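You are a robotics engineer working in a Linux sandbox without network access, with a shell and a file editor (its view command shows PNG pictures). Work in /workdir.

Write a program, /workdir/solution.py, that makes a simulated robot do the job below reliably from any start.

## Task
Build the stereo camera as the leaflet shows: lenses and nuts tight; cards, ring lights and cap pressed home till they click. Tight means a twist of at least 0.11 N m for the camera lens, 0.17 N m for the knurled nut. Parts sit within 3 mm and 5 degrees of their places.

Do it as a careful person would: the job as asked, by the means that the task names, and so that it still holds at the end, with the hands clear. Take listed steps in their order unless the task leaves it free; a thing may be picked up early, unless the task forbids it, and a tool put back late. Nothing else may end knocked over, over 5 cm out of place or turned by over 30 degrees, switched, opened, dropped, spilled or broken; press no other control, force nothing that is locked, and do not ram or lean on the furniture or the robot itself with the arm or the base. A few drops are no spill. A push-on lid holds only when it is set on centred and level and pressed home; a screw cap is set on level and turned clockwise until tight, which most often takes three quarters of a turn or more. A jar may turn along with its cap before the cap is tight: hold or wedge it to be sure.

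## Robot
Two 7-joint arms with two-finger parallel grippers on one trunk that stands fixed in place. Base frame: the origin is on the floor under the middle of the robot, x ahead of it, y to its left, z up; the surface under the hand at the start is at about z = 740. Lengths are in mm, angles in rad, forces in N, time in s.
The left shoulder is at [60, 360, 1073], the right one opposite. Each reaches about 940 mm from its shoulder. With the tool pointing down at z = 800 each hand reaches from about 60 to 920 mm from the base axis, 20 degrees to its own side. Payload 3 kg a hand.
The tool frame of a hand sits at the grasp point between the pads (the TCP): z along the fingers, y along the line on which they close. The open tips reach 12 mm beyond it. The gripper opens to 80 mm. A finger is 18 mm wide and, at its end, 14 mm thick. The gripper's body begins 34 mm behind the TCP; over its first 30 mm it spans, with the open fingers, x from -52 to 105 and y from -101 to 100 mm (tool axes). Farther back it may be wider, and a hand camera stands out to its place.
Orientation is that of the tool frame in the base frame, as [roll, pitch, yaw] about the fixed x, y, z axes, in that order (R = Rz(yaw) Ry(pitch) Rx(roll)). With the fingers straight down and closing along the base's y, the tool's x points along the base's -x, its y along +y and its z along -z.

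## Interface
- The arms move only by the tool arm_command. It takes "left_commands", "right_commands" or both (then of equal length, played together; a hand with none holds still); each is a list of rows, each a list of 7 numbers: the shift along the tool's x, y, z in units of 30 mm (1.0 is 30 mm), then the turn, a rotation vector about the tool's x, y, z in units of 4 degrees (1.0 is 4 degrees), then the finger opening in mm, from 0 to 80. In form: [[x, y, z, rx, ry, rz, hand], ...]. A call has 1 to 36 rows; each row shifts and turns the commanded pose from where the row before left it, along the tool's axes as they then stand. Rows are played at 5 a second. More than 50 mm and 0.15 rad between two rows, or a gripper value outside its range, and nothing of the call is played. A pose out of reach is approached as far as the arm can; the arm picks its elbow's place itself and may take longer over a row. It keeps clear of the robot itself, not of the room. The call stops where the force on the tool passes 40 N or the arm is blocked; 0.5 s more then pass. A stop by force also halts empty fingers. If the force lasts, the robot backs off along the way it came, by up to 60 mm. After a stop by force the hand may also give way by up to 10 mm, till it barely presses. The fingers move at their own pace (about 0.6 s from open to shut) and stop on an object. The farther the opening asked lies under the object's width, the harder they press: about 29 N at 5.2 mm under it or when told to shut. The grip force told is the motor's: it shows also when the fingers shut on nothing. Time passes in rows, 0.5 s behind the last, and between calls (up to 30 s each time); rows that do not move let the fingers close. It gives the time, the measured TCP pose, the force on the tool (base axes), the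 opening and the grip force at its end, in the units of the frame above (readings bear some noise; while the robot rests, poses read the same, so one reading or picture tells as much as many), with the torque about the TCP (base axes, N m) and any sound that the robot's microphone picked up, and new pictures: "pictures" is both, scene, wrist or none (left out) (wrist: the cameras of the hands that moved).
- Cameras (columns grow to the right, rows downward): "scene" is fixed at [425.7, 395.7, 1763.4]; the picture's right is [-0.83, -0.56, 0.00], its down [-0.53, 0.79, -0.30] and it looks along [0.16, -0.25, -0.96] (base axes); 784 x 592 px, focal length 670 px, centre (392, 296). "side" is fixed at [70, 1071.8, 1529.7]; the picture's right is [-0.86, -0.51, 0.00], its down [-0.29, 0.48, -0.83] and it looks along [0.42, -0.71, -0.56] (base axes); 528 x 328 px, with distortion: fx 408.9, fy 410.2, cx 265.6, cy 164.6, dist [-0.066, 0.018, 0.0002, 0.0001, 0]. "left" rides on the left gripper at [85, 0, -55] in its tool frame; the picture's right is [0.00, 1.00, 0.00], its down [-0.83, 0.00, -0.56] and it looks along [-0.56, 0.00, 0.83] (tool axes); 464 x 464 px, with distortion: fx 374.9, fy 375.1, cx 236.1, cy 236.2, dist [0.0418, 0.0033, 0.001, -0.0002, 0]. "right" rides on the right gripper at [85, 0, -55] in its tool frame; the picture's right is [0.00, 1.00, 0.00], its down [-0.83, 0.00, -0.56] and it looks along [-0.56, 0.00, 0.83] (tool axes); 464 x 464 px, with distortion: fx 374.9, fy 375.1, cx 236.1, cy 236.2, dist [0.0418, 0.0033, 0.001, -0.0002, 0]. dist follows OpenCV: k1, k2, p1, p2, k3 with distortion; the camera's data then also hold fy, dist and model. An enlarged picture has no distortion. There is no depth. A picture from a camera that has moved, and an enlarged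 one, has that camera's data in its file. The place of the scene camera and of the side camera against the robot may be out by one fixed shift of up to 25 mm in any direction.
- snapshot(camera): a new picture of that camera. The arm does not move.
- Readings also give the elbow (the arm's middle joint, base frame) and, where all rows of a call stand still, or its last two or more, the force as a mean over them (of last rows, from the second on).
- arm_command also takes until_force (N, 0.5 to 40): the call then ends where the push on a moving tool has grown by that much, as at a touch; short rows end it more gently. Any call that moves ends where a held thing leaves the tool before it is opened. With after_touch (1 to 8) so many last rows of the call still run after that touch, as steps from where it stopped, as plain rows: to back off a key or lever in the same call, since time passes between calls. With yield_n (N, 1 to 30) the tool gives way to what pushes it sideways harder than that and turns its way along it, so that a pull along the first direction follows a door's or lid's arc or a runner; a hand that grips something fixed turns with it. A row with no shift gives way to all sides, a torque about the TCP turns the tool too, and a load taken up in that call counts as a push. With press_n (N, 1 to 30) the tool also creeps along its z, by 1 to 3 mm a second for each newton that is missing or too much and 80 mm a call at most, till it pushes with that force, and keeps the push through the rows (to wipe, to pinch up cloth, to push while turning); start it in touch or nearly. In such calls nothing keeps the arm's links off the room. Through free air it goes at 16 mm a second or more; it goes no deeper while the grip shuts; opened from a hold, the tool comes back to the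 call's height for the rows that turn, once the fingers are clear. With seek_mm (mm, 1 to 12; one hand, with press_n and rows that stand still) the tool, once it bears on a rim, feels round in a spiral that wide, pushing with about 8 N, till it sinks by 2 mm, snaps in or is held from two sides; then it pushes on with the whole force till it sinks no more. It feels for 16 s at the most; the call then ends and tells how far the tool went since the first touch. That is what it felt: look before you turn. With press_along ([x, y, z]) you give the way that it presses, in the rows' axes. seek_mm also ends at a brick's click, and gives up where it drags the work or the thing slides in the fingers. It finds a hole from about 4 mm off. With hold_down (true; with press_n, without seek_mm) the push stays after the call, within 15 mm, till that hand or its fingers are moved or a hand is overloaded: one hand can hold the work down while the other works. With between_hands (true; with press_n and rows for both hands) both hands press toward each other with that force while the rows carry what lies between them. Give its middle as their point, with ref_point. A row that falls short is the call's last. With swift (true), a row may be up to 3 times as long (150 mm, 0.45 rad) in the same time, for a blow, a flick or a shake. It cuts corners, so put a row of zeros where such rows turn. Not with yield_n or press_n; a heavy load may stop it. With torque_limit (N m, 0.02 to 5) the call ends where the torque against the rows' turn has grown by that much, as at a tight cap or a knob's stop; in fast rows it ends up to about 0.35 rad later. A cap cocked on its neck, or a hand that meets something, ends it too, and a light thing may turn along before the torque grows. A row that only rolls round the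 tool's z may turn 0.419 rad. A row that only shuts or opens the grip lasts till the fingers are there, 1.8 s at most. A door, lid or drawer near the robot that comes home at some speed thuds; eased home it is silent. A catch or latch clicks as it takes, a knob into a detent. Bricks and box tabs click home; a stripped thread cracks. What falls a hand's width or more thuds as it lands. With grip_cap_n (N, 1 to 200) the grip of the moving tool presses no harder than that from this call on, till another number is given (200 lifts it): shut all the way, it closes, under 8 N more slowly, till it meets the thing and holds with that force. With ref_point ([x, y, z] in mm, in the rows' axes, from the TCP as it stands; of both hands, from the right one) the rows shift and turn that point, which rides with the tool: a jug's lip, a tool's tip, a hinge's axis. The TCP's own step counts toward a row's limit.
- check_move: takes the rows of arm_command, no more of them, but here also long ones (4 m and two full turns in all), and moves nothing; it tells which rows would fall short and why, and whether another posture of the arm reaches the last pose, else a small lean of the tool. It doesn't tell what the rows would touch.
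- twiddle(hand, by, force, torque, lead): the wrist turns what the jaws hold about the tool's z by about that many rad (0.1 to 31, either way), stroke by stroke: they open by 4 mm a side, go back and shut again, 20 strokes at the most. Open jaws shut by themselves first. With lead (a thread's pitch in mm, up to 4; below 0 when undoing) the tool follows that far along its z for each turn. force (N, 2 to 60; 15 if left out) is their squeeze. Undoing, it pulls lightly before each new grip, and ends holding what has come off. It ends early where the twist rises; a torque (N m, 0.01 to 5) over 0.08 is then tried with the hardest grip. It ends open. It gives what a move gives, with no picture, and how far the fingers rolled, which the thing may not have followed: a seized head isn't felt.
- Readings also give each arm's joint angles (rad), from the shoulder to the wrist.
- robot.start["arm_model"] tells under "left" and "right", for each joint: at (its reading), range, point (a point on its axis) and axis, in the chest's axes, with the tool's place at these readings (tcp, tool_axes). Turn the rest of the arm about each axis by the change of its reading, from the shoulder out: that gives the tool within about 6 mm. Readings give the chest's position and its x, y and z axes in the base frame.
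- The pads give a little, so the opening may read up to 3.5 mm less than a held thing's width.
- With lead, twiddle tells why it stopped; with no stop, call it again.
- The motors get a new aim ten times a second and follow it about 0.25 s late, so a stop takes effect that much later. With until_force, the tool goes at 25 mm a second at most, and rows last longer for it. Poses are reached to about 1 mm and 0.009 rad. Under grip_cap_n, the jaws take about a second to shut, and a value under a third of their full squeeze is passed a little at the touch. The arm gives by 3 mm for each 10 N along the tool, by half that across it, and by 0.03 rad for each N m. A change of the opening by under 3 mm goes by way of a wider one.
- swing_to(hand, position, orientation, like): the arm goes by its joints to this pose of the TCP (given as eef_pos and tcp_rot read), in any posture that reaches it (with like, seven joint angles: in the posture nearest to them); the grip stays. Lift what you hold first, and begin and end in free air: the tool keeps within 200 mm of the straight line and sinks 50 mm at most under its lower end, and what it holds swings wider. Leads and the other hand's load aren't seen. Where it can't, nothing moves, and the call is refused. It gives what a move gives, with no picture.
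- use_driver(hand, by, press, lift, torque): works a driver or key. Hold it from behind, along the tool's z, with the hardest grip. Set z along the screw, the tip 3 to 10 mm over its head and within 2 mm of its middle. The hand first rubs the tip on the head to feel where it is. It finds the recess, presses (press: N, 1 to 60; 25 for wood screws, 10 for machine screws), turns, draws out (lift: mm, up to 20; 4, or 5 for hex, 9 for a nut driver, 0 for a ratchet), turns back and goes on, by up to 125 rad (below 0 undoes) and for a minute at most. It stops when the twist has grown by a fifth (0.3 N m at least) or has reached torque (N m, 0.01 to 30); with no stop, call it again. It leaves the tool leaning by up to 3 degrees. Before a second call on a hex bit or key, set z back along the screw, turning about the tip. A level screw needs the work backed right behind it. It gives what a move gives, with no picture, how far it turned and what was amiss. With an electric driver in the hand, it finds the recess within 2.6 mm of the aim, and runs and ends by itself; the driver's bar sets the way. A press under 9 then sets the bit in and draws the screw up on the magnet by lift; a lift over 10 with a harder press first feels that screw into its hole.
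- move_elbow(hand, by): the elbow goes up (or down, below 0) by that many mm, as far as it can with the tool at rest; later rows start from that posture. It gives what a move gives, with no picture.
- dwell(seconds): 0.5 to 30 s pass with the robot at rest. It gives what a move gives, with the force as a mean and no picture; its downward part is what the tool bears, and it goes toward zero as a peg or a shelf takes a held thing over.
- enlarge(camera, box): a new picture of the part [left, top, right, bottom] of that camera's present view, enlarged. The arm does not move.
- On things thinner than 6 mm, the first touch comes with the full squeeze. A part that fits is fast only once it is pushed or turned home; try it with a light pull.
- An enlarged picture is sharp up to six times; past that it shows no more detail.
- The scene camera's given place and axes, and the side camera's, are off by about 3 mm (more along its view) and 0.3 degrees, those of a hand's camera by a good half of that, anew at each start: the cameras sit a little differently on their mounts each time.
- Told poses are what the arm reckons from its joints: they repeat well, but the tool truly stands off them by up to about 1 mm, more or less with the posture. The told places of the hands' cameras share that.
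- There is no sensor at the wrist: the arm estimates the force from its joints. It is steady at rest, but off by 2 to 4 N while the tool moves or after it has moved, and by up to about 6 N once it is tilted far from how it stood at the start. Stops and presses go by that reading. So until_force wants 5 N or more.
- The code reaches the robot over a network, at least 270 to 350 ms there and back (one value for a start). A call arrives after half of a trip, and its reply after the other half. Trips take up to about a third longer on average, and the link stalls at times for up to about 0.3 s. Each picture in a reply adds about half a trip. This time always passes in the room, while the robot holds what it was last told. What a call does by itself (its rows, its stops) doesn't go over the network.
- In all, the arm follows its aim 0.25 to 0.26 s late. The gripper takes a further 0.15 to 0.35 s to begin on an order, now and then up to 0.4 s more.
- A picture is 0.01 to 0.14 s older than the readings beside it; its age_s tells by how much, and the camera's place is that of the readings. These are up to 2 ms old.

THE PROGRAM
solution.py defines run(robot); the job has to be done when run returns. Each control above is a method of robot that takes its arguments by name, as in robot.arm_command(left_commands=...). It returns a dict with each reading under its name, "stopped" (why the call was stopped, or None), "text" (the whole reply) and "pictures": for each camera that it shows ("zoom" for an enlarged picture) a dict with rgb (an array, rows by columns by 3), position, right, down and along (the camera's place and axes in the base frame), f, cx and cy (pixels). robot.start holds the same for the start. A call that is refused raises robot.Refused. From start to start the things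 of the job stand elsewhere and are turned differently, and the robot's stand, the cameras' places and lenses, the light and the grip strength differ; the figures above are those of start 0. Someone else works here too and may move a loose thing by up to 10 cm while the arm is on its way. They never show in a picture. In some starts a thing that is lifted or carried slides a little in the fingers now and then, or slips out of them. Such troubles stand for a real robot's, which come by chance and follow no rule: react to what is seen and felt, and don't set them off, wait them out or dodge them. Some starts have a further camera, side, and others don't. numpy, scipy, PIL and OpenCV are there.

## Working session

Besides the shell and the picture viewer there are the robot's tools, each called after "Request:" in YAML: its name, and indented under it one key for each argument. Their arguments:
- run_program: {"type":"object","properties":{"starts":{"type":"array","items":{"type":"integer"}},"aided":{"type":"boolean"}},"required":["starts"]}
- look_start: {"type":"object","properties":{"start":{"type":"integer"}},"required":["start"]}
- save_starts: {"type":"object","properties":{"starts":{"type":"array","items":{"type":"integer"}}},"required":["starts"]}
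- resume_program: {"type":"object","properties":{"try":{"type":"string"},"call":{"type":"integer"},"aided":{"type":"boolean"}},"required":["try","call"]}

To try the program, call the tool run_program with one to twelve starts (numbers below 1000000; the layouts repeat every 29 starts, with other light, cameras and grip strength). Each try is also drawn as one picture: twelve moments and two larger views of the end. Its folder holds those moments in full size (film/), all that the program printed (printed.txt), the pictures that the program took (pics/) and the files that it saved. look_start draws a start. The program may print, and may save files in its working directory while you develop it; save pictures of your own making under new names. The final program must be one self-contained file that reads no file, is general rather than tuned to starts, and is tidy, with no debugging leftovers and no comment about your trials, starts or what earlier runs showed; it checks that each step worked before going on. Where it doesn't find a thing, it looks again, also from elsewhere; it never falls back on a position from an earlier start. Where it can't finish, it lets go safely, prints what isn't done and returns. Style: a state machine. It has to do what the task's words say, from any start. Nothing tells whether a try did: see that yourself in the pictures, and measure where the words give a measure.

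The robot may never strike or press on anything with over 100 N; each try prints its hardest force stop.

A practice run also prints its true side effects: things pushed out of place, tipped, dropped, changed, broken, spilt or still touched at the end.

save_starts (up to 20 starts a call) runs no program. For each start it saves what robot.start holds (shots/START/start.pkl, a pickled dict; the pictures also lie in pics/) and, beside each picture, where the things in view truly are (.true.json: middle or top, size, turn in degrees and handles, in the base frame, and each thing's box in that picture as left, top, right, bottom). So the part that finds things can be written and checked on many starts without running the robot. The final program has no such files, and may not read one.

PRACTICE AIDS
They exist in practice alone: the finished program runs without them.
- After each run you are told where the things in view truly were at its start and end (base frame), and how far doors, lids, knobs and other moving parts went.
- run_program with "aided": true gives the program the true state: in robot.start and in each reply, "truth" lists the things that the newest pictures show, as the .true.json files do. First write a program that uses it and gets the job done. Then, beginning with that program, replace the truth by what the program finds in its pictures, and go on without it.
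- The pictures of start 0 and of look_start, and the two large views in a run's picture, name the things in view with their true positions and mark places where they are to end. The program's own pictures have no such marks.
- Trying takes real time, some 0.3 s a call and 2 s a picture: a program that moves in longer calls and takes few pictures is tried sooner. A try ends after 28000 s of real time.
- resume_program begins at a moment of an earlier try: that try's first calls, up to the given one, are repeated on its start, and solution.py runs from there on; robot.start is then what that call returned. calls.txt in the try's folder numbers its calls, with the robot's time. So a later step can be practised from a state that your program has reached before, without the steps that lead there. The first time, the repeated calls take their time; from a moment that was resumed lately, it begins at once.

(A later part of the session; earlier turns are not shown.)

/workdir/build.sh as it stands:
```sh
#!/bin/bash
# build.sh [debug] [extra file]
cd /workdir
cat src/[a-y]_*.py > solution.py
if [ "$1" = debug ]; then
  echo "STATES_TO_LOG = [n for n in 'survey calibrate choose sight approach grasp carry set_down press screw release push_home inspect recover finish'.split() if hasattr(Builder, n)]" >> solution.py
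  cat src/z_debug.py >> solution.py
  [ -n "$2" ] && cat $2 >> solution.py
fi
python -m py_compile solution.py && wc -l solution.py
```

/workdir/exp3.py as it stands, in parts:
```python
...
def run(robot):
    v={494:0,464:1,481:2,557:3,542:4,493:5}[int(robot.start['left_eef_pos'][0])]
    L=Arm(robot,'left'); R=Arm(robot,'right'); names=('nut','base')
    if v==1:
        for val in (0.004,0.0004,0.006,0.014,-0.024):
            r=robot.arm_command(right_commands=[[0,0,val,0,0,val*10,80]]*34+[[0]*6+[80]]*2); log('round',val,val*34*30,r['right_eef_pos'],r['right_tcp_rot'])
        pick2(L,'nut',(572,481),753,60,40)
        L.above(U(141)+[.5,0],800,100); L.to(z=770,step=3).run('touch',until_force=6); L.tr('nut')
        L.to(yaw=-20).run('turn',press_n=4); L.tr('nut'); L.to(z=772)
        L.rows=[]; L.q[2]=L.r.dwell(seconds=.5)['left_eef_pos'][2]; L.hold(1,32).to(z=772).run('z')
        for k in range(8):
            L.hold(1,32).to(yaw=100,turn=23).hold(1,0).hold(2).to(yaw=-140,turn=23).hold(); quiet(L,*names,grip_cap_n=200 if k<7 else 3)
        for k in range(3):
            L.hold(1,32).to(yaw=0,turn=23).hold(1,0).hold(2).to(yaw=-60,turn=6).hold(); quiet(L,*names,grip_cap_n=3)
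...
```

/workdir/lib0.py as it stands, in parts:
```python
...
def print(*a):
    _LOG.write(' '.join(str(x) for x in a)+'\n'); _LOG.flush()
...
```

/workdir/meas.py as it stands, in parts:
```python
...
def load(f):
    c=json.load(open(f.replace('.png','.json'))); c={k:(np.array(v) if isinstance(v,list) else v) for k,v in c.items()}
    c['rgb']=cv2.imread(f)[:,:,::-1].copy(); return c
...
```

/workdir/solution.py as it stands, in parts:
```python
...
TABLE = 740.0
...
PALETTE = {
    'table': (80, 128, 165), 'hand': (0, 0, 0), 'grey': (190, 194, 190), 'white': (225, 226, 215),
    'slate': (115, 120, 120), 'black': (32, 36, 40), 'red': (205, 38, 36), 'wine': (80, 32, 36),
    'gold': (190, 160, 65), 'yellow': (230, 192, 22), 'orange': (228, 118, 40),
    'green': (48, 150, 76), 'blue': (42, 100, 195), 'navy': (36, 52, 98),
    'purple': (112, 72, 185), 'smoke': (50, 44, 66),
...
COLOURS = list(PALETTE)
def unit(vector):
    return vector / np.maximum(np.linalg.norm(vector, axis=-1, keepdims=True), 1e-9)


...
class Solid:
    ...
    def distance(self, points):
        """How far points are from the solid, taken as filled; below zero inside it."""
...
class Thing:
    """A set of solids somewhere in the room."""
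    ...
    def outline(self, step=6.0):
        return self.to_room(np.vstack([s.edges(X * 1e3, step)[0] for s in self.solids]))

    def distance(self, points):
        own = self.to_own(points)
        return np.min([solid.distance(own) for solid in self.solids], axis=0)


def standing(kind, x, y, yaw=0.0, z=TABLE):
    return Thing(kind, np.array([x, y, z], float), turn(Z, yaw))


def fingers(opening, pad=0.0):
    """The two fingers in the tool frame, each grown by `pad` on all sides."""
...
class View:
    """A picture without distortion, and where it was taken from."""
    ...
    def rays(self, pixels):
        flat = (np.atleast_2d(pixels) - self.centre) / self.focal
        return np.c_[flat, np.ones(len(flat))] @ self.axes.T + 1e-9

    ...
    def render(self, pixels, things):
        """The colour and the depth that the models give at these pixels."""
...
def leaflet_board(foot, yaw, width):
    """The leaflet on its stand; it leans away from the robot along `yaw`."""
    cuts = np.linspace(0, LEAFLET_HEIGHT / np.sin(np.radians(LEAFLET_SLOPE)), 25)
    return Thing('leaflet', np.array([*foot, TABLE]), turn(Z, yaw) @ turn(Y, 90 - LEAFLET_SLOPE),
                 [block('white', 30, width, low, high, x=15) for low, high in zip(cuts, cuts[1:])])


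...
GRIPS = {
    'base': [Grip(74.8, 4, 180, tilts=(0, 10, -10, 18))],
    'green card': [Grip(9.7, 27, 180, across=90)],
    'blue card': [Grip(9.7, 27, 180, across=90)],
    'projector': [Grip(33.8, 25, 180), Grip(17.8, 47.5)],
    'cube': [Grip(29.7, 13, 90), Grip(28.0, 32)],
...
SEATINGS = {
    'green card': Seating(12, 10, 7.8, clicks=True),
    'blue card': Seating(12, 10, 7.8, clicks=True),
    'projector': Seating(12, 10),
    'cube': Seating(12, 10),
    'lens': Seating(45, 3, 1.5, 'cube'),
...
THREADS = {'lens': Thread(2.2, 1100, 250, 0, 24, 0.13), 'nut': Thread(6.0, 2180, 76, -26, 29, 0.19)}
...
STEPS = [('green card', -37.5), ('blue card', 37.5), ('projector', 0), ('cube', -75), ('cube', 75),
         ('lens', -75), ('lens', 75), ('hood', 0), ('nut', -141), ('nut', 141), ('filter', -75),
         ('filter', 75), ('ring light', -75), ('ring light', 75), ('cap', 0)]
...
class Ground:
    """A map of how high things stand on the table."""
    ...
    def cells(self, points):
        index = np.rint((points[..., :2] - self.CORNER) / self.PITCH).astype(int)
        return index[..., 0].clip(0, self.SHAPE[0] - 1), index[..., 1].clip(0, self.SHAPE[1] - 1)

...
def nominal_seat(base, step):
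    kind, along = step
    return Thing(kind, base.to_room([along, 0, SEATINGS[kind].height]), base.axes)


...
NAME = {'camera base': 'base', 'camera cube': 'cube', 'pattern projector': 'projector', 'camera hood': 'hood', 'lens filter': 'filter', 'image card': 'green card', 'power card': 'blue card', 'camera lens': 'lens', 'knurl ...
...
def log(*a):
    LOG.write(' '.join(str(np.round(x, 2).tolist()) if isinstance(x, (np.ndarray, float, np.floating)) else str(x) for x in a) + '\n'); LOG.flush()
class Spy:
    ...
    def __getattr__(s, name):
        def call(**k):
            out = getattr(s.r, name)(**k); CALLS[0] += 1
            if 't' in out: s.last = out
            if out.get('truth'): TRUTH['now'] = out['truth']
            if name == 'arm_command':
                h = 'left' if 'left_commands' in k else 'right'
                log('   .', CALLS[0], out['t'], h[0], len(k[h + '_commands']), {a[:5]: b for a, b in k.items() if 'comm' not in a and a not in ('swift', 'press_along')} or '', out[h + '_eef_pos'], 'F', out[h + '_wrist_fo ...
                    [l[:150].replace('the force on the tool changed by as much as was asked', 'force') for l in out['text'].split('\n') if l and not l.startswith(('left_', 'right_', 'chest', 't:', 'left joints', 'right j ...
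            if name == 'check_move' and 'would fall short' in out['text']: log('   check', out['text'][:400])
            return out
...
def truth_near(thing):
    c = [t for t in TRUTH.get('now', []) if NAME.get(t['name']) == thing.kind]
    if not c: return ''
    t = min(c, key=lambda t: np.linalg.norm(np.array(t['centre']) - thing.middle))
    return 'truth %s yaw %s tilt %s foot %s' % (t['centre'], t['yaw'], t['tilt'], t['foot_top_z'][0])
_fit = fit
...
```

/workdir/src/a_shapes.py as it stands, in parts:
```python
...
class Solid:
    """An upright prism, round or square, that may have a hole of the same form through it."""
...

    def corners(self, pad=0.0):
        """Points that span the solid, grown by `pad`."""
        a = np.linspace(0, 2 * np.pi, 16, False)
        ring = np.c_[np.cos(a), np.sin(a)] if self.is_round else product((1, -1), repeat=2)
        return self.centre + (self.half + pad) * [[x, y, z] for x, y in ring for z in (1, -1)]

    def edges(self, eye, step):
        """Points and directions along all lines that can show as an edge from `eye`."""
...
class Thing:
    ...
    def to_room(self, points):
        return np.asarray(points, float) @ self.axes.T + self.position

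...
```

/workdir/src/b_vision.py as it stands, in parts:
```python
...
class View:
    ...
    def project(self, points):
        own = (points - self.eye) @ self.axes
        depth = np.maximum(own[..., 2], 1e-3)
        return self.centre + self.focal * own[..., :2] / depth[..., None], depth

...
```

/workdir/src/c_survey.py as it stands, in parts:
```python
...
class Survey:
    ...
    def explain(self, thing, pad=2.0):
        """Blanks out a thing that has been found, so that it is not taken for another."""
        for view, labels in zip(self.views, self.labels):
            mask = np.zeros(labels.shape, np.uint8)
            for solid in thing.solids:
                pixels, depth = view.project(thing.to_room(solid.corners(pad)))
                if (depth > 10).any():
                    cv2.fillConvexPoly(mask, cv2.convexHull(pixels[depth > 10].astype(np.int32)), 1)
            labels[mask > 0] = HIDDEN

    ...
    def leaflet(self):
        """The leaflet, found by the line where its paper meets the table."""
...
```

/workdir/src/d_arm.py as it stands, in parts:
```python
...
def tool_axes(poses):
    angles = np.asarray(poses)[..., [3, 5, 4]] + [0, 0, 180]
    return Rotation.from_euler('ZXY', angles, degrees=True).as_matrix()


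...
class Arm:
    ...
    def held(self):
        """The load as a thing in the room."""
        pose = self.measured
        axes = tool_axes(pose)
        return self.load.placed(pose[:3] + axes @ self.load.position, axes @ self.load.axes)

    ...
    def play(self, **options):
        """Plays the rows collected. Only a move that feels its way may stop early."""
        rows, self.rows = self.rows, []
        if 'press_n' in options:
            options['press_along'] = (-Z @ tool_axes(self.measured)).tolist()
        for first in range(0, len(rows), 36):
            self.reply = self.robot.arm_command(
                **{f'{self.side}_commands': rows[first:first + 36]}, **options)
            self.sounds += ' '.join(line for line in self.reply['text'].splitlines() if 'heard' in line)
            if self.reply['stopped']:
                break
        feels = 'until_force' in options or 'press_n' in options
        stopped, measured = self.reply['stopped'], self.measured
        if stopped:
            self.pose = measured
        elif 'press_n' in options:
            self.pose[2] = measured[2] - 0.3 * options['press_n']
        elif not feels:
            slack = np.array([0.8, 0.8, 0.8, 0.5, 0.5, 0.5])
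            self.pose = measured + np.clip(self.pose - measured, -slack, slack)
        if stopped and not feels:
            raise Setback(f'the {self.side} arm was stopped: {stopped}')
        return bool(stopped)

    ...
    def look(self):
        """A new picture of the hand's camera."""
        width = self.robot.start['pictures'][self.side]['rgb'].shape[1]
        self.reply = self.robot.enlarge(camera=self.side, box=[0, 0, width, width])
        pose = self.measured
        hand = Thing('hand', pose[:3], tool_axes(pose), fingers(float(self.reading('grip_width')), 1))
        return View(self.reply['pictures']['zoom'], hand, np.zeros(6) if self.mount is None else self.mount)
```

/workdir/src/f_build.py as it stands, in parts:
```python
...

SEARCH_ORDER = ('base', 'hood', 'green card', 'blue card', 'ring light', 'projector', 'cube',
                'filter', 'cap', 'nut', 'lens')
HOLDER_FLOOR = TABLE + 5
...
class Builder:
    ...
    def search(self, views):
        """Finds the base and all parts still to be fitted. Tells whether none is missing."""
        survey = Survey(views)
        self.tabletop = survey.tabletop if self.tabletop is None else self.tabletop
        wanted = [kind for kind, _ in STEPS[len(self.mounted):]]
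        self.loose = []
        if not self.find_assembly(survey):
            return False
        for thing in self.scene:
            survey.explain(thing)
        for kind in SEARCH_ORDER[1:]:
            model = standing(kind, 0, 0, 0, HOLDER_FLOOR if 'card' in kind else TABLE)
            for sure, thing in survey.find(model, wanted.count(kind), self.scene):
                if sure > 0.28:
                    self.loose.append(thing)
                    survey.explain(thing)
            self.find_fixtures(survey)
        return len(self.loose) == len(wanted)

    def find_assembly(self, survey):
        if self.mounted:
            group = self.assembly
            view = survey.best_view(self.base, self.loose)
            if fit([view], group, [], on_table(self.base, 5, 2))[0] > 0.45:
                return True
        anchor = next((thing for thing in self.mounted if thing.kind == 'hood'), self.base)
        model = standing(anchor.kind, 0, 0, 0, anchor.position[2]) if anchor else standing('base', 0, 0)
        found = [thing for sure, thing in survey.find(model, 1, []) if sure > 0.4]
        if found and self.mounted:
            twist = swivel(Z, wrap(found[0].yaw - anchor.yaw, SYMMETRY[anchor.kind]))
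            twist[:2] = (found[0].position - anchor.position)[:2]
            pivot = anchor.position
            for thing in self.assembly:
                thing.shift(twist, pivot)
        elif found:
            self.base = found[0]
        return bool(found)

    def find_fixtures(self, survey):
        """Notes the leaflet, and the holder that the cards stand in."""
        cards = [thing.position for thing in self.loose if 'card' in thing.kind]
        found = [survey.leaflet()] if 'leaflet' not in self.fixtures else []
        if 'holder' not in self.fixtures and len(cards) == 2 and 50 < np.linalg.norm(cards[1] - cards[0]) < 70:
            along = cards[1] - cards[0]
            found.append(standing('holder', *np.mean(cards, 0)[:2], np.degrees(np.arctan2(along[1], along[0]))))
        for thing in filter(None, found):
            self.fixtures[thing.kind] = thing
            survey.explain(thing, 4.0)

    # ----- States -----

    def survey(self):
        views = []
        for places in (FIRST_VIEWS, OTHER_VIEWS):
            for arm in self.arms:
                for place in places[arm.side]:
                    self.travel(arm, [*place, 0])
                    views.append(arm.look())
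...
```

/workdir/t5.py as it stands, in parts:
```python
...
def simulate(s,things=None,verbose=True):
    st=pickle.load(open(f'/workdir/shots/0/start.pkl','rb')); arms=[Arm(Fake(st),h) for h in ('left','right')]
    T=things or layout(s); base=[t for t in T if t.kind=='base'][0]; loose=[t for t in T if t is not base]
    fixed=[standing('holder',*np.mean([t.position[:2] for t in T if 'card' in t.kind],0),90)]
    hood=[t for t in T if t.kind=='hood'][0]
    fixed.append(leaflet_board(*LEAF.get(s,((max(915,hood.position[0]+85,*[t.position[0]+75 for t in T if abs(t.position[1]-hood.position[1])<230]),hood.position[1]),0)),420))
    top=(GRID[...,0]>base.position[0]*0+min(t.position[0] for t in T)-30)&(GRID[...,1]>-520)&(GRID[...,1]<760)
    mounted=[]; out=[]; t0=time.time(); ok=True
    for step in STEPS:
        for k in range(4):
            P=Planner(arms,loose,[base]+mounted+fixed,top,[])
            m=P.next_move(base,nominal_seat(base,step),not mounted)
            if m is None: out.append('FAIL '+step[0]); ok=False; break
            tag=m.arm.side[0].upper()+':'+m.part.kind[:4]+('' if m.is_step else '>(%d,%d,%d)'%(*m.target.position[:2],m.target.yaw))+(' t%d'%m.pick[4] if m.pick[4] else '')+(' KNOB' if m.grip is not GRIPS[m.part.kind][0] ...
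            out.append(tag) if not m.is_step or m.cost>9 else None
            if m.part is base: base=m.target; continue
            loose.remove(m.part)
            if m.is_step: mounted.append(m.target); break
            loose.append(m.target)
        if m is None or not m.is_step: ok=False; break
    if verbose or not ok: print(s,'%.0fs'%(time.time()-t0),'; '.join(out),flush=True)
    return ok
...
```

```bash
cd /workdir; python - <<'E'
s=open('/workdir/src/d_arm.py').read()
s=s.replace("self.reply = self.robot.enlarge(camera=self.side, box=[0, 0, width, width])","picture = self.robot.enlarge(camera=self.side, box=[0, 0, width, width])['pictures']['zoom']")
s=s.replace("View(self.reply['pictures']['zoom'], hand,","View(picture, hand,")
open('/workdir/src/d_arm.py','w').write(s)
E
cat > fake.py <<'E'
"""Offline stand-in for the robot: kinematics, crude contact, own renderer. Smoke tests only."""
import sys,os,pickle,json,glob,runpy,numpy as np,cv2
from scipy.spatial.transform import Rotation
os.makedirs('/tmp/fk%s'%sys.argv[1],exist_ok=True); os.chdir('/tmp/fk%s'%sys.argv[1])
M=runpy.run_path('/workdir/solution.py'); globals().update({k:v for k,v in M.items() if not k.startswith('__')})
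class Robot:
    class Refused(Exception): pass
    def __init__(s,n,events=''):
        T={}
        for f in glob.glob(f'/workdir/shots/{n}/pics/*.true.json'):
            for t in json.load(open(f))['things']: T[(t['name'],tuple(t['centre']))]=t
        s.things=[standing(NAME[t['name']],*t['centre'][:2],t['yaw'],t['foot_top_z'][0]) for t in T.values()]
        hood=s.get('hood')
        s.fixed=[standing('holder',*np.mean([t.position[:2] for t in s.things if 'card' in t.kind],0),90),
                 leaflet_board((max(925,hood.position[0]+95,*[t.position[0]+80 for t in s.things if abs(t.position[1]-hood.position[1])<230]),hood.position[1]),0,410)]
        s.start=pickle.load(open('/workdir/shots/0/start.pkl','rb')); s.t=0; s.events=events.split(','); s.seated=[]
        s.p={h:np.array(s.start[h+'_eef_pos']) for h in('left','right')}; s.R={h:tool_axes(np.zeros(6)) for h in s.p}
        s.w={h:80. for h in s.p}; s.held={h:None for h in s.p}; s.tz=0; s.picks=0
    def get(s,k): return [t for t in s.things if t.kind==k][0]
    def support(s,t):
        b=s.get('base')
        for st in STEPS:
            if st[0]==t.kind and t is not b:
                q=nominal_seat(b,st)
                if np.linalg.norm(q.position[:2]-t.position[:2])<2: return q.position[2]+(THREADS[t.kind].travel if t.kind in THREADS else 0),True
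        if 'card' in t.kind and s.fixed[0].distance(np.array([[*t.position[:2],742]]))[0]<0: return 745,False
        g=Ground([o for o in s.things+s.fixed if o is not t]); return g.heights[g.cells(t.outline())].max(),False
    def reply(s,stopped=None,text=''):
        r={'stopped':stopped,'text':text,'t':round(s.t,1)}
        for h in s.p:
            r.update({h+'_eef_pos':s.p[h].round(1).tolist(),h+'_tcp_rot':Rotation.from_matrix(s.R[h]).as_euler('xyz').round(3).tolist(),h+'_grip_width':s.w[h],h+'_grip_force':0,h+'_wrist_force':[0,0,0],h+'_wrist_torque':[0,0,s.tz]})
        return r
    def arm_command(s,left_commands=None,right_commands=None,swift=False,**k):
        h='left' if left_commands else 'right'; rows=left_commands or right_commands; s.t+=.9
        assert len(rows)<=36 and not(swift and 'press_n' in k); json.dumps([rows,k])
        for r in rows:
            d,a=np.linalg.norm(r[:3])*30,np.radians(np.linalg.norm(r[3:6])*4); m=3 if swift else 1
            if d>50*m or a>.15*m: raise AssertionError('row too long %s'%r)
        for r in rows:
            s.t+=.2; p0,R0=s.p[h],s.R[h]; s.p[h]=p0+R0@np.array(r[:3])*30; s.R[h]=R0@Rotation.from_rotvec(np.array(r[3:6])*4,degrees=True).as_matrix()
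            t=s.held[h]
            if t and r[6]>s.w[h]:
                s.held[h]=None; s.tz=0
                if t not in s.seated:
                    t.position[2],ok=s.support(t)
                    if ok: s.seated.append(t)
                t=None
            if not t:
                for o in s.things:
                    for g in GRIPS[o.kind]:
                        e=(o.position+[0,0,g.tips+13]-s.p[h])
                        if np.linalg.norm(e[:2])<6 and abs(e[2])<(8 if o.kind=='nut' else 4) and r[6]<g.width<=s.w[h]:
                            s.held[h]=o; s.w[h]=g.width; s.picks+=o not in s.seated; s.t+=.6
                if not s.held[h]: s.w[h]=r[6]
                for ev in s.events:
                    if ev.startswith('move:'):
                        o=s.get(ev[5:])
                        if np.linalg.norm(o.middle-s.p[h])<200: o.position=o.position+[-20,-75,0]; s.events.remove(ev); log('FAKE moved',ev)
            elif t in s.seated:
                if t.kind in THREADS:
                    t.spun=getattr(t,'spun',0)-Rotation.from_matrix(s.R[h]@R0.T).as_rotvec(degrees=True)[2]; th=THREADS[t.kind]
                    t.position[2]=TABLE+SEATINGS[t.kind].height+th.travel*max(0,1-t.spun/th.degrees); s.tz=.25*(t.spun>th.degrees)
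            else:
                D=s.R[h]@R0.T; t.position=s.p[h]+D@(t.position-p0); t.axes=D@t.axes
                if 'drop:%d'%s.picks in s.events and t.position[2]>790:
                    s.events.remove('drop:%d'%s.picks); t.position[2]=s.support(t)[0]; s.held[h]=None; s.w[h]=0; log('FAKE dropped'); return s.reply('the held thing left the tool')
                if s.p[h][2]<p0[2]-.01:
                    z,ok=s.support(t)
                    if t.position[2]<z:
                        s.p[h][2]+=z-t.position[2]; t.position[2]=z
                        return s.reply('force','heard: snap' if ok and k.get('until_force',0)>12 else '')
        return s.reply()
    def check_move(s,**k): return {'text':'fine'}
    def dwell(s,seconds): s.t+=seconds; return s.reply()
    def enlarge(s,camera,box):
        h=camera; R=s.R[h]; s.t+=.5
        pic=dict(rgb=np.zeros((464,464,3),np.uint8),f=375.,cx=232.,cy=232.,position=s.p[h]+R@[85,0,-55],right=R@[0,1,0],down=R@unit(np.array([-.83,0,-.56])),along=R@unit(np.array([-.56,0,.83])))
        v=View(pic,Thing('hand',s.p[h],R,fingers(s.w[h]))); px=np.dstack(np.meshgrid(np.arange(464.),np.arange(464.))).reshape(-1,2)
        c,d=v.render(px,s.things+s.fixed); P=v.eye+v.rays(px)*d[:,None]
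        c[(c==0)&((P[:,0]<390)|(P[:,1]<-560)|(P[:,1]>830))]=COLOURS.index('grey')
        pic['rgb']=cv2.GaussianBlur(np.array(list(PALETTE.values()),np.uint8)[c].reshape(464,464,3),(0,0),.6)
        return {'pictures':{'zoom':pic},'text':'','stopped':None}
r=Robot(int(sys.argv[1]),sys.argv[2] if len(sys.argv)>2 else ''); M['run'](r)
print('seated',len(r.seated),'t',r.t)
E
./build.sh debug; (time python fake.py 2 2>&1 | tail -12) & python fake.py 6 'move:hood,drop:4' 2>&1 | tail -12; wait
```

```text
1621 solution.py
seated 15 t 765.4000000000199
Setback: there is no way to fetch a blue card
Setback: the left arm was stopped: the held thing left the tool
Setback: the hood is not where it was
seated 15 t 905.8000000000415
real	2m23.336s
user	2m21.583s
sys	0m1.082s
```

```bash
cd /workdir; grep -v "^   \. " /tmp/fk6/log.txt | cut -c1-210 | head -90
```

```text
== survey 0.0 0
   look 0 [620.1, 479.9, 1150.1, -0.05, 20.0, 0.03]
   look 1 [740.0, 299.8, 1100.0, -0.03, 0.0, 0.03]
   look 2 [619.9, 179.9, 1149.9, -0.05, 20.0, 0.03]
   look 3 [620.1, -340.0, 1149.9, 0.02, 20.0, 0.03]
   look 4 [740.0, -159.9, 1100.0, 0.03, 0.0, 0.03]
   look 5 [620.0, -100.0, 1150.0, 0.02, 20.0, 0.03]
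   found [('base', 716, 170, -178), ('hood', 817, -89, 99), ('green', 725, 360, 90), ('blue ', 725, 420, 89), ('ring ', 704, -332, 0), ('ring ', 630, -65, 0), ('proje', 643, 344, -24), ('cube', 514, 407, 66), (
== calibrate 18.3 0
   look 6 [683.9, 144.4, 900.2, 39.0, 0.0, 0.03]
   look 7 [683.9, 144.4, 900.2, 118.98, -0.06, -0.03]
   look 8 [683.9, 144.4, 900.2, -41.0, 0.0, 0.03]
   look 9 [715.9, 169.9, 899.9, -16.19, 0.0, 0.03]
   look 10 [715.9, 169.9, 899.9, 63.8, 0.0, 0.03]
   look 11 [715.9, 169.9, 899.9, -96.18, 0.0, 0.02]
   mounts [-0.03, 0.2, 0.17, 0.06, 0.01, 0.01] [-0.06, 0.1, 0.28, 0.04, 0.01, 0.01]
== choose 40.4 0
   plan left base relocate 74.8 [716.01, 170.02, 756.0, 1.99, 0.0, 0.0] -> [556.0, 160.0, 756.0, -58.01, 0.0, 0.0] cost 21.66 cpu 9.46
== approach 40.4 0
   look 12 [715.9, 170.0, 843.9, 1.98, 0.0, 0.03]
      fit approach base 1 score 1.00 n 552 moved [0.14, -0.01, 0.0] [0.0, 0.0, 0.0] at [716.15, 170.01, 740.0] -178.0 
== grasp 43.4 0
== carry 49.6 0
   look 13 [555.9, 160.0, 847.9, -58.02, 0.0, 0.03]
      fit measure_load base 1 score 1.00 n 267 moved [0.08, -0.14, -0.0] [0.03, 0.02, 0.01] at [555.99, 159.87, 831.9] 122.0 
      fit measure_load base 1 score 1.00 n 267 moved [0.07, -0.13, -0.01] [0.05, 0.03, 0.01] at [555.98, 159.88, 831.89] 122.0 
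   STALE
== set_down 53.3 0
   STALE
== release 58.9 0
   STALE
== choose 61.8 0
   STALE
== survey 61.8 0
   look 14 [619.9, 479.9, 1150.1, 0.02, 20.0, 0.03]
   look 15 [739.9, 299.9, 1100.1, 0.03, 0.0, 0.03]
   look 16 [620.0, 179.9, 1150.0, 0.02, 20.0, 0.03]
   look 17 [620.1, -340.0, 1149.9, 0.02, 20.0, 0.03]
   look 18 [740.0, -159.9, 1100.0, 0.03, 0.0, 0.03]
   look 19 [620.0, -100.0, 1150.0, 0.02, 20.0, 0.03]
   look 20 [719.8, 619.9, 1060.2, 30.05, 15.01, 0.03]
   look 21 [789.9, 380.0, 1060.1, -89.98, 15.01, -0.02]
   look 22 [770.0, 160.0, 1060.0, -89.98, 15.01, -0.02]
   look 23 [520.0, 199.8, 1060.0, -89.98, 25.04, -0.02]
   look 24 [720.1, -399.9, 1059.9, -29.95, 15.01, 0.03]
   look 25 [790.1, -299.9, 1059.9, 90.04, 14.95, 0.02]
   look 26 [770.0, -129.9, 1060.0, 90.04, 14.95, 0.02]
   look 27 [520.0, -150.1, 1060.0, 90.04, 24.98, 0.02]
   found [('base', 556, 161, 122), ('hood', 817, -89, 99), ('green', 734, 361, 90), ('ring ', 704, -332, 0), ('ring ', 630, -65, 0), ('proje', 643, 344, 154), ('cube', 601, 447, 47), ('cube', 514, 407, 66), ('f
== calibrate 104.4 0
   mounts [-0.03, 0.2, 0.17, 0.06, 0.01, 0.01] [-0.06, 0.1, 0.28, 0.04, 0.01, 0.01]
== choose 104.4 0
   plan left green card step 9.7 [734.34, 360.7, 784.0, -0.02, 0.0, 0.0] -> [575.81, 128.72, 791.0, -147.97, 0.0, 0.0] cost 0.41 cpu 0.15
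== approach 104.4 0
   look 28 [734.3, 360.7, 844.1, 0.03, 0.0, 0.03]
      fit approach green card 1 score 1.00 n 118 moved [-9.06, -0.71, 0.0] [0.0, 0.0, -0.0] at [725.27, 359.99, 745.0] 90.0 
== grasp 109.7 0
== carry 115.7 0
   look 29 [575.9, 128.7, 871.0, -147.91, 0.0, -0.03]
      fit measure_load green card 1 score 1.00 n 57 moved [-0.06, -0.01, -0.02] [0.0, -0.0, -0.0] at [575.83, 128.71, 831.98] -57.9 
      fit measure_load green card 1 score 1.00 n 59 moved [-0.11, -0.04, -0.4] [0.34, -0.55, -0.01] at [575.78, 128.68, 831.6] -57.9 
      fit locate_assembly base 1 score 1.00 n 533 moved [-0.04, -0.31, 0.0] [0.0, 0.0, 0.01] at [555.89, 160.2, 740.0] 122.0 
      fit locate_assembly base 1 score 1.00 n 533 moved [0.01, 0.0, 0.03] [0.0, 0.0, 0.0] at [555.9, 160.2, 740.03] 122.0 
== set_down 119.8 0
== press 126.4 0
== release 127.5 0
== inspect 127.5 0
   look 30 [575.8, 128.7, 851.0, -147.97, 0.0, -0.03]
      fit locate_assembly base 1 score 1.00 n 467 moved [-0.01, 0.03, 0.0] [0.0, 0.0, -0.01] at [555.89, 160.23, 740.03] 122.0 
      fit locate_assembly base 1 score 1.00 n 467 moved [0.01, 0.0, 0.02] [0.0, 0.0, -0.0] at [555.9, 160.23, 740.05] 122.0 
      fit inspect green card 1 score 1.00 n 99 moved [0.01, -0.02, -0.37] [0.0, 0.0, 0.0] at [575.8, 128.43, 751.68] 122.0 
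== choose 130.2 1
!! choose Setback there is no way to fetch a blue card 
== recover 130.2 1
== survey 133.7 1
   look 31 [619.8, 480.1, 1150.0, 0.05, 20.0, -0.03]
   look 32 [739.9, 300.1, 1100.0, 0.03, 0.0, -0.03]
   look 33 [619.9, 180.1, 1150.0, 0.05, 20.0, -0.03]
   look 34 [620.0, -340.0, 1150.0, 0.03, 20.0, -0.02]
   look 35 [740.0, -160.0, 1100.0, 0.02, 0.0, -0.02]
   look 36 [620.0, -100.0, 1150.0, 0.03, 20.0, -0.02]
      fit find_assembly base 2 score 0.98 n 580 moved [-0.24, 0.07, 0.0] [0.0, 0.0, 0.01] at [555.66, 160.3, 740.05] 122.0 
   found [('base', 556, 160, 122), ('green', 576, 129, 122), ('hood', 817, -89, 99), ('blue ', 725, 423, 73), ('ring ', 704, -332, 0), ('ring ', 630, -65, 0), ('proje', 643, 344, -24), ('cube', 514, 407, 66), (
== calibrate 150.9 1
   mounts [-0.03, 0.2, 0.17, 0.06, 0.01, 0.01] [-0.06, 0.1, 0.28, 0.04, 0.01, 0.01]
== choose 150.9 1
   plan left blue card step 9.7 [725.2, 423.44, 784.0, -17.04, 0.0, 0.0] -> [535.76, 192.08, 791.05, -147.95, 0.0, 0.0] cost 0.35 cpu 0.02
== approach 150.9 1
   look 37 [725.1, 423.5, 844.0, -17.05, 0.0, -0.03]
      fit approach blue card 1 score 1.00 n 116 moved [-0.19, -3.43, 0.0] [0.0, 0.0, 16.6] at [725.0, 420.01, 745.0] 89.6 
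```

```bash
cd /workdir; python - <<'E'
s=open('/workdir/src/c_survey.py').read()
s=s.replace("""                pixels, depth = view.project(thing.to_room(solid.corners(pad)))
""","""                corners = thing.to_room(solid.corners(pad))
                between = np.linspace(corners, corners[::-1], 40).reshape(-1, 3)
                pixels, depth = view.project(between)
""")
open('/workdir/src/c_survey.py','w').write(s)
s=open('/workdir/src/c_survey.py').read()
s=s.replace("""                corners = thing.to_room(solid.corners(pad))
                between = np.linspace(corners, corners[::-1], 40).reshape(-1, 3)
                pixels, depth = view.project(between)
""","""                pixels, depth = view.project(thing.to_room(solid.grown(pad).edges(X * 1e3, 3.0)[0]))
""")
open('/workdir/src/c_survey.py','w').write(s)
s=open('/workdir/src/a_shapes.py').read()
s=s.replace('''    def corners(self, pad=0.0):
        """Points that span the solid, grown by `pad`."""''','''    def grown(self, pad):
        return Solid(self.colour, self.is_round, self.centre, self.half + pad, np.zeros(2))

    def corners(self):
        """Points that span the solid."""''').replace("(self.half + pad) * [[x, y, z]","self.half * [[x, y, z]")
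open('/workdir/src/a_shapes.py','w').write(s)
s=open('/workdir/src/f_build.py').read()
s=s.replace("""        for thing in self.scene:
            survey.explain(thing)
        for kind in SEARCH_ORDER[1:]:
""","""        for thing in self.assembly:
            survey.explain(thing)
        for kind in SEARCH_ORDER:
            if kind in ('leaflet', 'holder'):
                self.find_fixture(survey, kind)
                continue
""").replace("            self.find_fixtures(survey)\n","")
s=s.replace("""SEARCH_ORDER = ('base', 'hood', 'green card', 'blue card', 'ring light', 'projector', 'cube',
                'filter', 'cap', 'nut', 'lens')""","""SEARCH_ORDER = ('hood', 'leaflet', 'green card', 'blue card', 'holder', 'ring light', 'projector',
                'cube', 'filter', 'cap', 'nut', 'lens')""")
a=s.index("    def find_fixtures"); b=s.index("    # ----- States")
s=s[:a]+'''    def find_fixture(self, survey, kind):
        """Notes the leaflet, or the holder that the cards stand in."""
        cards = [thing.position[:2] for thing in self.loose if 'card' in thing.kind]
        if kind not in self.fixtures:
            if kind == 'leaflet' and (board := survey.leaflet()):
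                self.fixtures[kind] = board
            if kind == 'holder' and len(cards) == 2 and 45 < np.linalg.norm(cards[1] - cards[0]) < 75:
                yaw = np.degrees(np.arctan2(*(cards[1] - cards[0])[::-1]))
                self.fixtures[kind] = standing(kind, *np.mean(cards, 0), yaw)
        if kind in self.fixtures:
            survey.explain(self.fixtures[kind], 4.0)

'''+s[b:]
open('/workdir/src/f_build.py','w').write(s)
E
./build.sh debug; python fake.py 6 'move:hood,drop:4' 2>&1 | tail -12;  grep -c STALE /tmp/fk6/log.txt
```

```text
1627 solution.py
Setback: the left arm was stopped: the held thing left the tool
Setback: the hood is not where it was
seated 15 t 837.4000000000314
1
```

Request:
run_program:
  starts: [0,2,8,11]
  aided: true

```text
start 0: the program ran to its end; ended at 1546 s after 697 calls; force stops 1, the hardest at 40 N; side effects: sc nut1 is still touched; picture: runs/015_start0/film.png
truly, at the start (base frame, mm): camera base middle [559.0, 181.0, 752.0], turned 89.0 degrees; camera cube middle [592.0, 382.0, 759.0], turned 149.0 degrees; camera cube middle [844.0, 499.0, 759.0], turned -112.0 degrees; pattern projector middle [831.0, 428.0, 771.0], turned -128.0 degrees; camera hood middle [774.0, 221.0, 782.0], turned -113.0 degrees; lens filter middle [802.0, -45.0, 747.0], turned -93.0 degrees; lens filter middle [702.0, -49.0, 747.0], turned 156.0 degrees; image card middle [725.0, 410.0, 769.0], turned -90.0 degrees; power card middle [725.0, 470.0, 769.0], turned -90.0 degrees; camera lens middle [605.0, -233.0, 755.0], turned -65.0 degrees; camera lens middle [752.0, -197.0, 755.0], turned 3.0 degrees; knurled nut middle [572.0, 481.0, 748.0], turned 138.0 degrees; ring light middle [538.0,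 -28.0, 749.0], turned -76.0 degrees; knurled nut middle [659.0, 308.0, 748.0], turned -15.0 degrees; ring light middle [491.0, -152.0, 749.0], turned -33.0 degrees; projector cap middle [646.0, -2.0, 747.0], turned 78.0 degrees
truly, at the end (base frame, mm): camera base middle [557.0, 182.0, 752.0], turned 87.0 degrees; camera cube middle [553.0, 108.0, 771.0], turned 87.0 degrees; camera cube middle [561.0, 257.0, 771.0], turned 176.0 degrees; pattern projector middle [557.0, 182.0, 783.0], turned -93.0 degrees; camera hood middle [557.0, 181.0, 794.0], turned -93.0 degrees; lens filter middle [802.0, -45.0, 747.0], turned -93.0 degrees; lens filter middle [702.0, -49.0, 747.0], turned 156.0 degrees; image card middle [555.0, 144.0, 776.0], turned -93.0 degrees; power card middle [559.0, 220.0, 776.0], turned -93.0 degrees; camera lens middle [561.0, 257.0, 801.0], turned 71.0 degrees; camera lens middle [553.0, 108.0, 801.0], turned 155.0 degrees; knurled nut middle [549.0, 43.0, 765.0], turned 116.0 degrees; ring light middle [538.0, -28.0, 749.0], turned -76.0 degrees; knurled nut middle [549.0, 44.0, 781.0], turned -41.0 degrees; ring light middle [491.0, -152.0, 749.0], turned -33.0 degrees; projector cap middle [646.0, -2.0, 747.0], turned 78.0 degrees
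Setback: the right arm was stopped: stopped in row 3 (right hand): the force on the tool passed its limit at 40 N (the readings are from after the stop); the commanded pose is now the measured one
Setback: the nut does not go in
Setback: the nut does not go in
Setback: the nut does not go in
Setback: the nut does not go in
Setback: the nut does not go in
Setback: the nut does not go in
Setback: the nut does not go in
Setback: the nut does not go in
Setback: the nut does not go in
Not done: nut
Not done: nut
Not done: filter
Not done: filter
Not done: ring light
Not done: ring light
Not done: cap

start 2: the program ran to its end; ended at 1039 s after 401 calls; force stops 1, the hardest at 40 N; side effects: none; picture: runs/015_start2/film.png
truly, at the start (base frame, mm): camera base middle [703.0, 86.0, 752.0], turned -89.0 degrees; camera cube middle [531.0, 439.0, 759.0], turned -112.0 degrees; camera cube middle [557.0, 523.0, 759.0], turned 86.0 degrees; pattern projector middle [741.0, 450.0, 771.0], turned -24.0 degrees; camera hood middle [847.0, 64.0, 782.0], turned -91.0 degrees; lens filter middle [569.0, -230.0, 747.0], turned -91.0 degrees; lens filter middle [550.0, -300.0, 747.0], turned -125.0 degrees; image card middle [775.0, 310.0, 769.0], turned -90.0 degrees; power card middle [775.0, 370.0, 769.0], turned -90.0 degrees; camera lens middle [541.0, -55.0, 755.0], turned -29.0 degrees; camera lens middle [508.0, -214.0, 755.0], turned -115.0 degrees; knurled nut middle [837.0, 401.0, 748.0], turned -95.0 degrees; ring light middle [762.0, -423.0, 749.0], turned 72.0 degrees; knurled nut middle [612.0, 341.0, 748.0], turned -93.0 degrees; ring light middle [775.0, -268.0, 749.0], turned 12.0 degrees; projector cap middle [685.0, -223.0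, 747.0], turned 111.0 degrees
truly, at the end (base frame, mm): camera base middle [702.0, 90.0, 752.0], turned -91.0 degrees; camera cube middle [703.0, 164.0, 771.0], turned 179.0 degrees; camera cube middle [701.0, 14.0, 771.0], turned -1.0 degrees; pattern projector middle [702.0, 89.0, 783.0], turned -91.0 degrees; camera hood middle [702.0, 91.0, 794.0], turned -91.0 degrees; lens filter middle [569.0, -230.0, 747.0], turned -91.0 degrees; lens filter middle [550.0, -300.0, 747.0], turned -125.0 degrees; image card middle [703.0, 128.0, 776.0], turned -90.0 degrees; power card middle [702.0, 52.0, 776.0], turned -91.0 degrees; camera lens middle [703.0, 164.0, 801.0], turned 125.0 degrees; camera lens middle [701.0, 14.0, 801.0], turned 25.0 degrees; knurled nut middle [704.0, 230.0, 765.0], turned -159.0 degrees; ring light middle [762.0, -423.0, 749.0], turned 72.0 degrees; knurled nut middle [700.0, -50.0, 765.0], turned -103.0 degrees; ring light middle [775.0, -268.0, 749.0], turned 12.0 degrees; projector cap middle [685.0, -223.0, 747.0], turned 111.0 degrees
Setback: the right arm was stopped: stopped in row 5 (right hand): the force on the tool passed its limit at 40 N (the readings are from after the stop); the commanded pose is now the measured one
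Setback: there is no way to fetch a nut
Setback: there is no way to fetch a nut
Setback: there is no way to fetch a nut
Setback: there is no way to fetch a nut
Setback: there is no way to fetch a nut
Setback: there is no way to fetch a nut
Not done: nut
Not done: filter
Not done: filter
Not done: ring light
Not done: ring light
Not done: cap

start 8: the program ran to its end; ended at 735 s after 385 calls; force stops 0; side effects: none; picture: runs/015_start8/film.png
truly, at the start (base frame, mm): camera base middle [614.0, -142.0, 752.0], turned -94.0 degrees; camera cube middle [624.0, 348.0, 759.0], turned -110.0 degrees; camera cube middle [520.0, 47.0, 759.0], turned -130.0 degrees; pattern projector middle [538.0, 282.0, 771.0], turned 38.0 degrees; camera hood middle [771.0, 80.0, 782.0], turned 78.0 degrees; lens filter middle [510.0, -438.0, 747.0], turned 97.0 degrees; lens filter middle [552.0, -381.0, 747.0], turned -16.0 degrees; image card middle [725.0, 260.0, 769.0], turned -90.0 degrees; power card middle [725.0, 320.0, 769.0], turned -90.0 degrees; camera lens middle [782.0, -344.0, 755.0], turned -113.0 degrees; camera lens middle [745.0, -226.0, 755.0], turned 177.0 degrees; knurled nut middle [522.0, 170.0, 748.0], turned 152.0 degrees; ring light middle [507.0, -53.0, 749.0], turned 25.0 degrees; knurled nut middle [735.0, 405.0, 748.0], turned 177.0 degrees; ring light middle [808.0, -280.0, 749.0], turned 178.0 degrees; projector cap middle [699.0, -347.0, 747.0], turned -3.0 degrees
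truly, at the end (base frame, mm): camera base middle [587.0, -138.0, 752.0], turned -103.0 degrees; camera cube middle [602.0, -61.0, 776.0], turned 169.0 degrees; camera cube middle [570.0, -211.0, 771.0], turned -103.0 degrees; pattern projector middle [587.0, -138.0, 783.0], turned 77.0 degrees; camera hood middle [771.0, 80.0, 782.0], turned 78.0 degrees; lens filter middle [510.0, -438.0, 747.0], turned 97.0 degrees; lens filter middle [552.0, -381.0, 747.0], turned -16.0 degrees; image card middle [595.0, -102.0, 776.0], turned -103.0 degrees; power card middle [578.0, -176.0, 776.0], turned -103.0 degrees; camera lens middle [599.0, -53.0, 805.0], turned 30.0 degrees; camera lens middle [739.0, -220.0, 755.0], turned -131.0 degrees; knurled nut middle [522.0, 170.0, 748.0], turned 152.0 degrees; ring light middle [507.0, -53.0, 749.0], turned 25.0 degrees; knurled nut middle [735.0, 405.0, 748.0], turned 177.0 degrees; ring light middle [808.0, -280.0, 749.0], turned 178.0 degrees; projector cap middle [699.0, -347.0, 747.0], turned -3.0 degrees
Setback: the right arm was stopped: stopped in row 31 (right hand): the held thing left the tool; the commanded pose is now the measured one
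Setback: the base is not where it was
Setback: the base is not where it was
Setback: the base is not where it was
Setback: the base is not where it was
Setback: the right arm was stopped: stopped in row 9 (right hand): the held thing left the tool; the commanded pose is now the measured one
Setback: there is no way to fetch a lens
Not done: lens
Not done: lens
Not done: hood
Not done: nut
Not done: nut
Not done: filter
Not done: filter
Not done: ring light
Not done: ring light
Not done: cap

start 11: the program ran to its end; ended at 445 s after 247 calls; force stops 0; side effects: none; picture: runs/015_start11/film.png
truly, at the start (base frame, mm): camera base middle [734.0, 41.0, 752.0], turned -90.0 degrees; camera cube middle [674.0, 356.0, 759.0], turned 101.0 degrees; camera cube middle [657.0, 152.0, 759.0], turned 107.0 degrees; pattern projector middle [921.0, 411.0, 771.0], turned -160.0 degrees; camera hood middle [882.0, 66.0, 782.0], turned 95.0 degrees; lens filter middle [628.0, -240.0, 747.0], turned 90.0 degrees; lens filter middle [600.0, -300.0, 747.0], turned -27.0 degrees; image card middle [825.0, 310.0, 769.0], turned -90.0 degrees; power card middle [825.0, 370.0, 769.0], turned -90.0 degrees; camera lens middle [717.0, -215.0, 755.0], turned 127.0 degrees; camera lens middle [867.0, -304.0, 755.0], turned 98.0 degrees; knurled nut middle [593.0, 172.0, 748.0], turned 101.0 degrees; ring light middle [617.0, -4.0, 749.0], turned 78.0 degrees; knurled nut middle [597.0, 252.0, 748.0], turned 45.0 degrees; ring light middle [825.0, -221.0, 749.0], turned -9.0 degrees; projector cap middle [787.0, -343.0, 747.0], turned 24.0 degrees
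truly, at the end (base frame, mm): camera base middle [734.0, 40.0, 752.0], turned -90.0 degrees; camera cube middle [674.0, 356.0, 759.0], turned 101.0 degrees; camera cube middle [657.0, 152.0, 759.0], turned 107.0 degrees; pattern projector middle [921.0, 411.0, 771.0], turned -160.0 degrees; camera hood middle [882.0, 66.0, 782.0], turned 95.0 degrees; lens filter middle [628.0, -240.0, 747.0], turned 90.0 degrees; lens filter middle [600.0, -300.0, 747.0], turned -27.0 degrees; image card middle [734.0, 78.0, 776.0], turned -90.0 degrees; power card middle [654.0, 9.0, 764.0], turned -82.0 degrees; camera lens middle [717.0, -215.0, 755.0], turned 127.0 degrees; camera lens middle [867.0, -304.0, 755.0], turned 98.0 degrees; knurled nut middle [593.0, 172.0, 748.0], turned 101.0 degrees; ring light middle [610.0, -5.0, 749.0], turned 82.0 degrees; knurled nut middle [597.0, 252.0, 748.0], turned 45.0 degrees; ring light middle [825.0, -221.0, 749.0], turned -9.0 degrees; projector cap middle [787.0, -343.0, 747.0], turned 24.0 degrees
Setback: the blue card has left the fingers
Setback: there is no way to fetch a blue card
Setback: there is no way to fetch a blue card
Setback: there is no way to fetch a blue card
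Setback: there is no way to fetch a blue card
Setback: there is no way to fetch a blue card
Setback: the left arm fell short
Not done: blue card
Not done: projector
Not done: cube
Not done: cube
Not done: lens
Not done: lens
Not done: hood
Not done: nut
Not done: nut
Not done: filter
Not done: filter
Not done: ring light
Not done: ring light
Not done: cap
```

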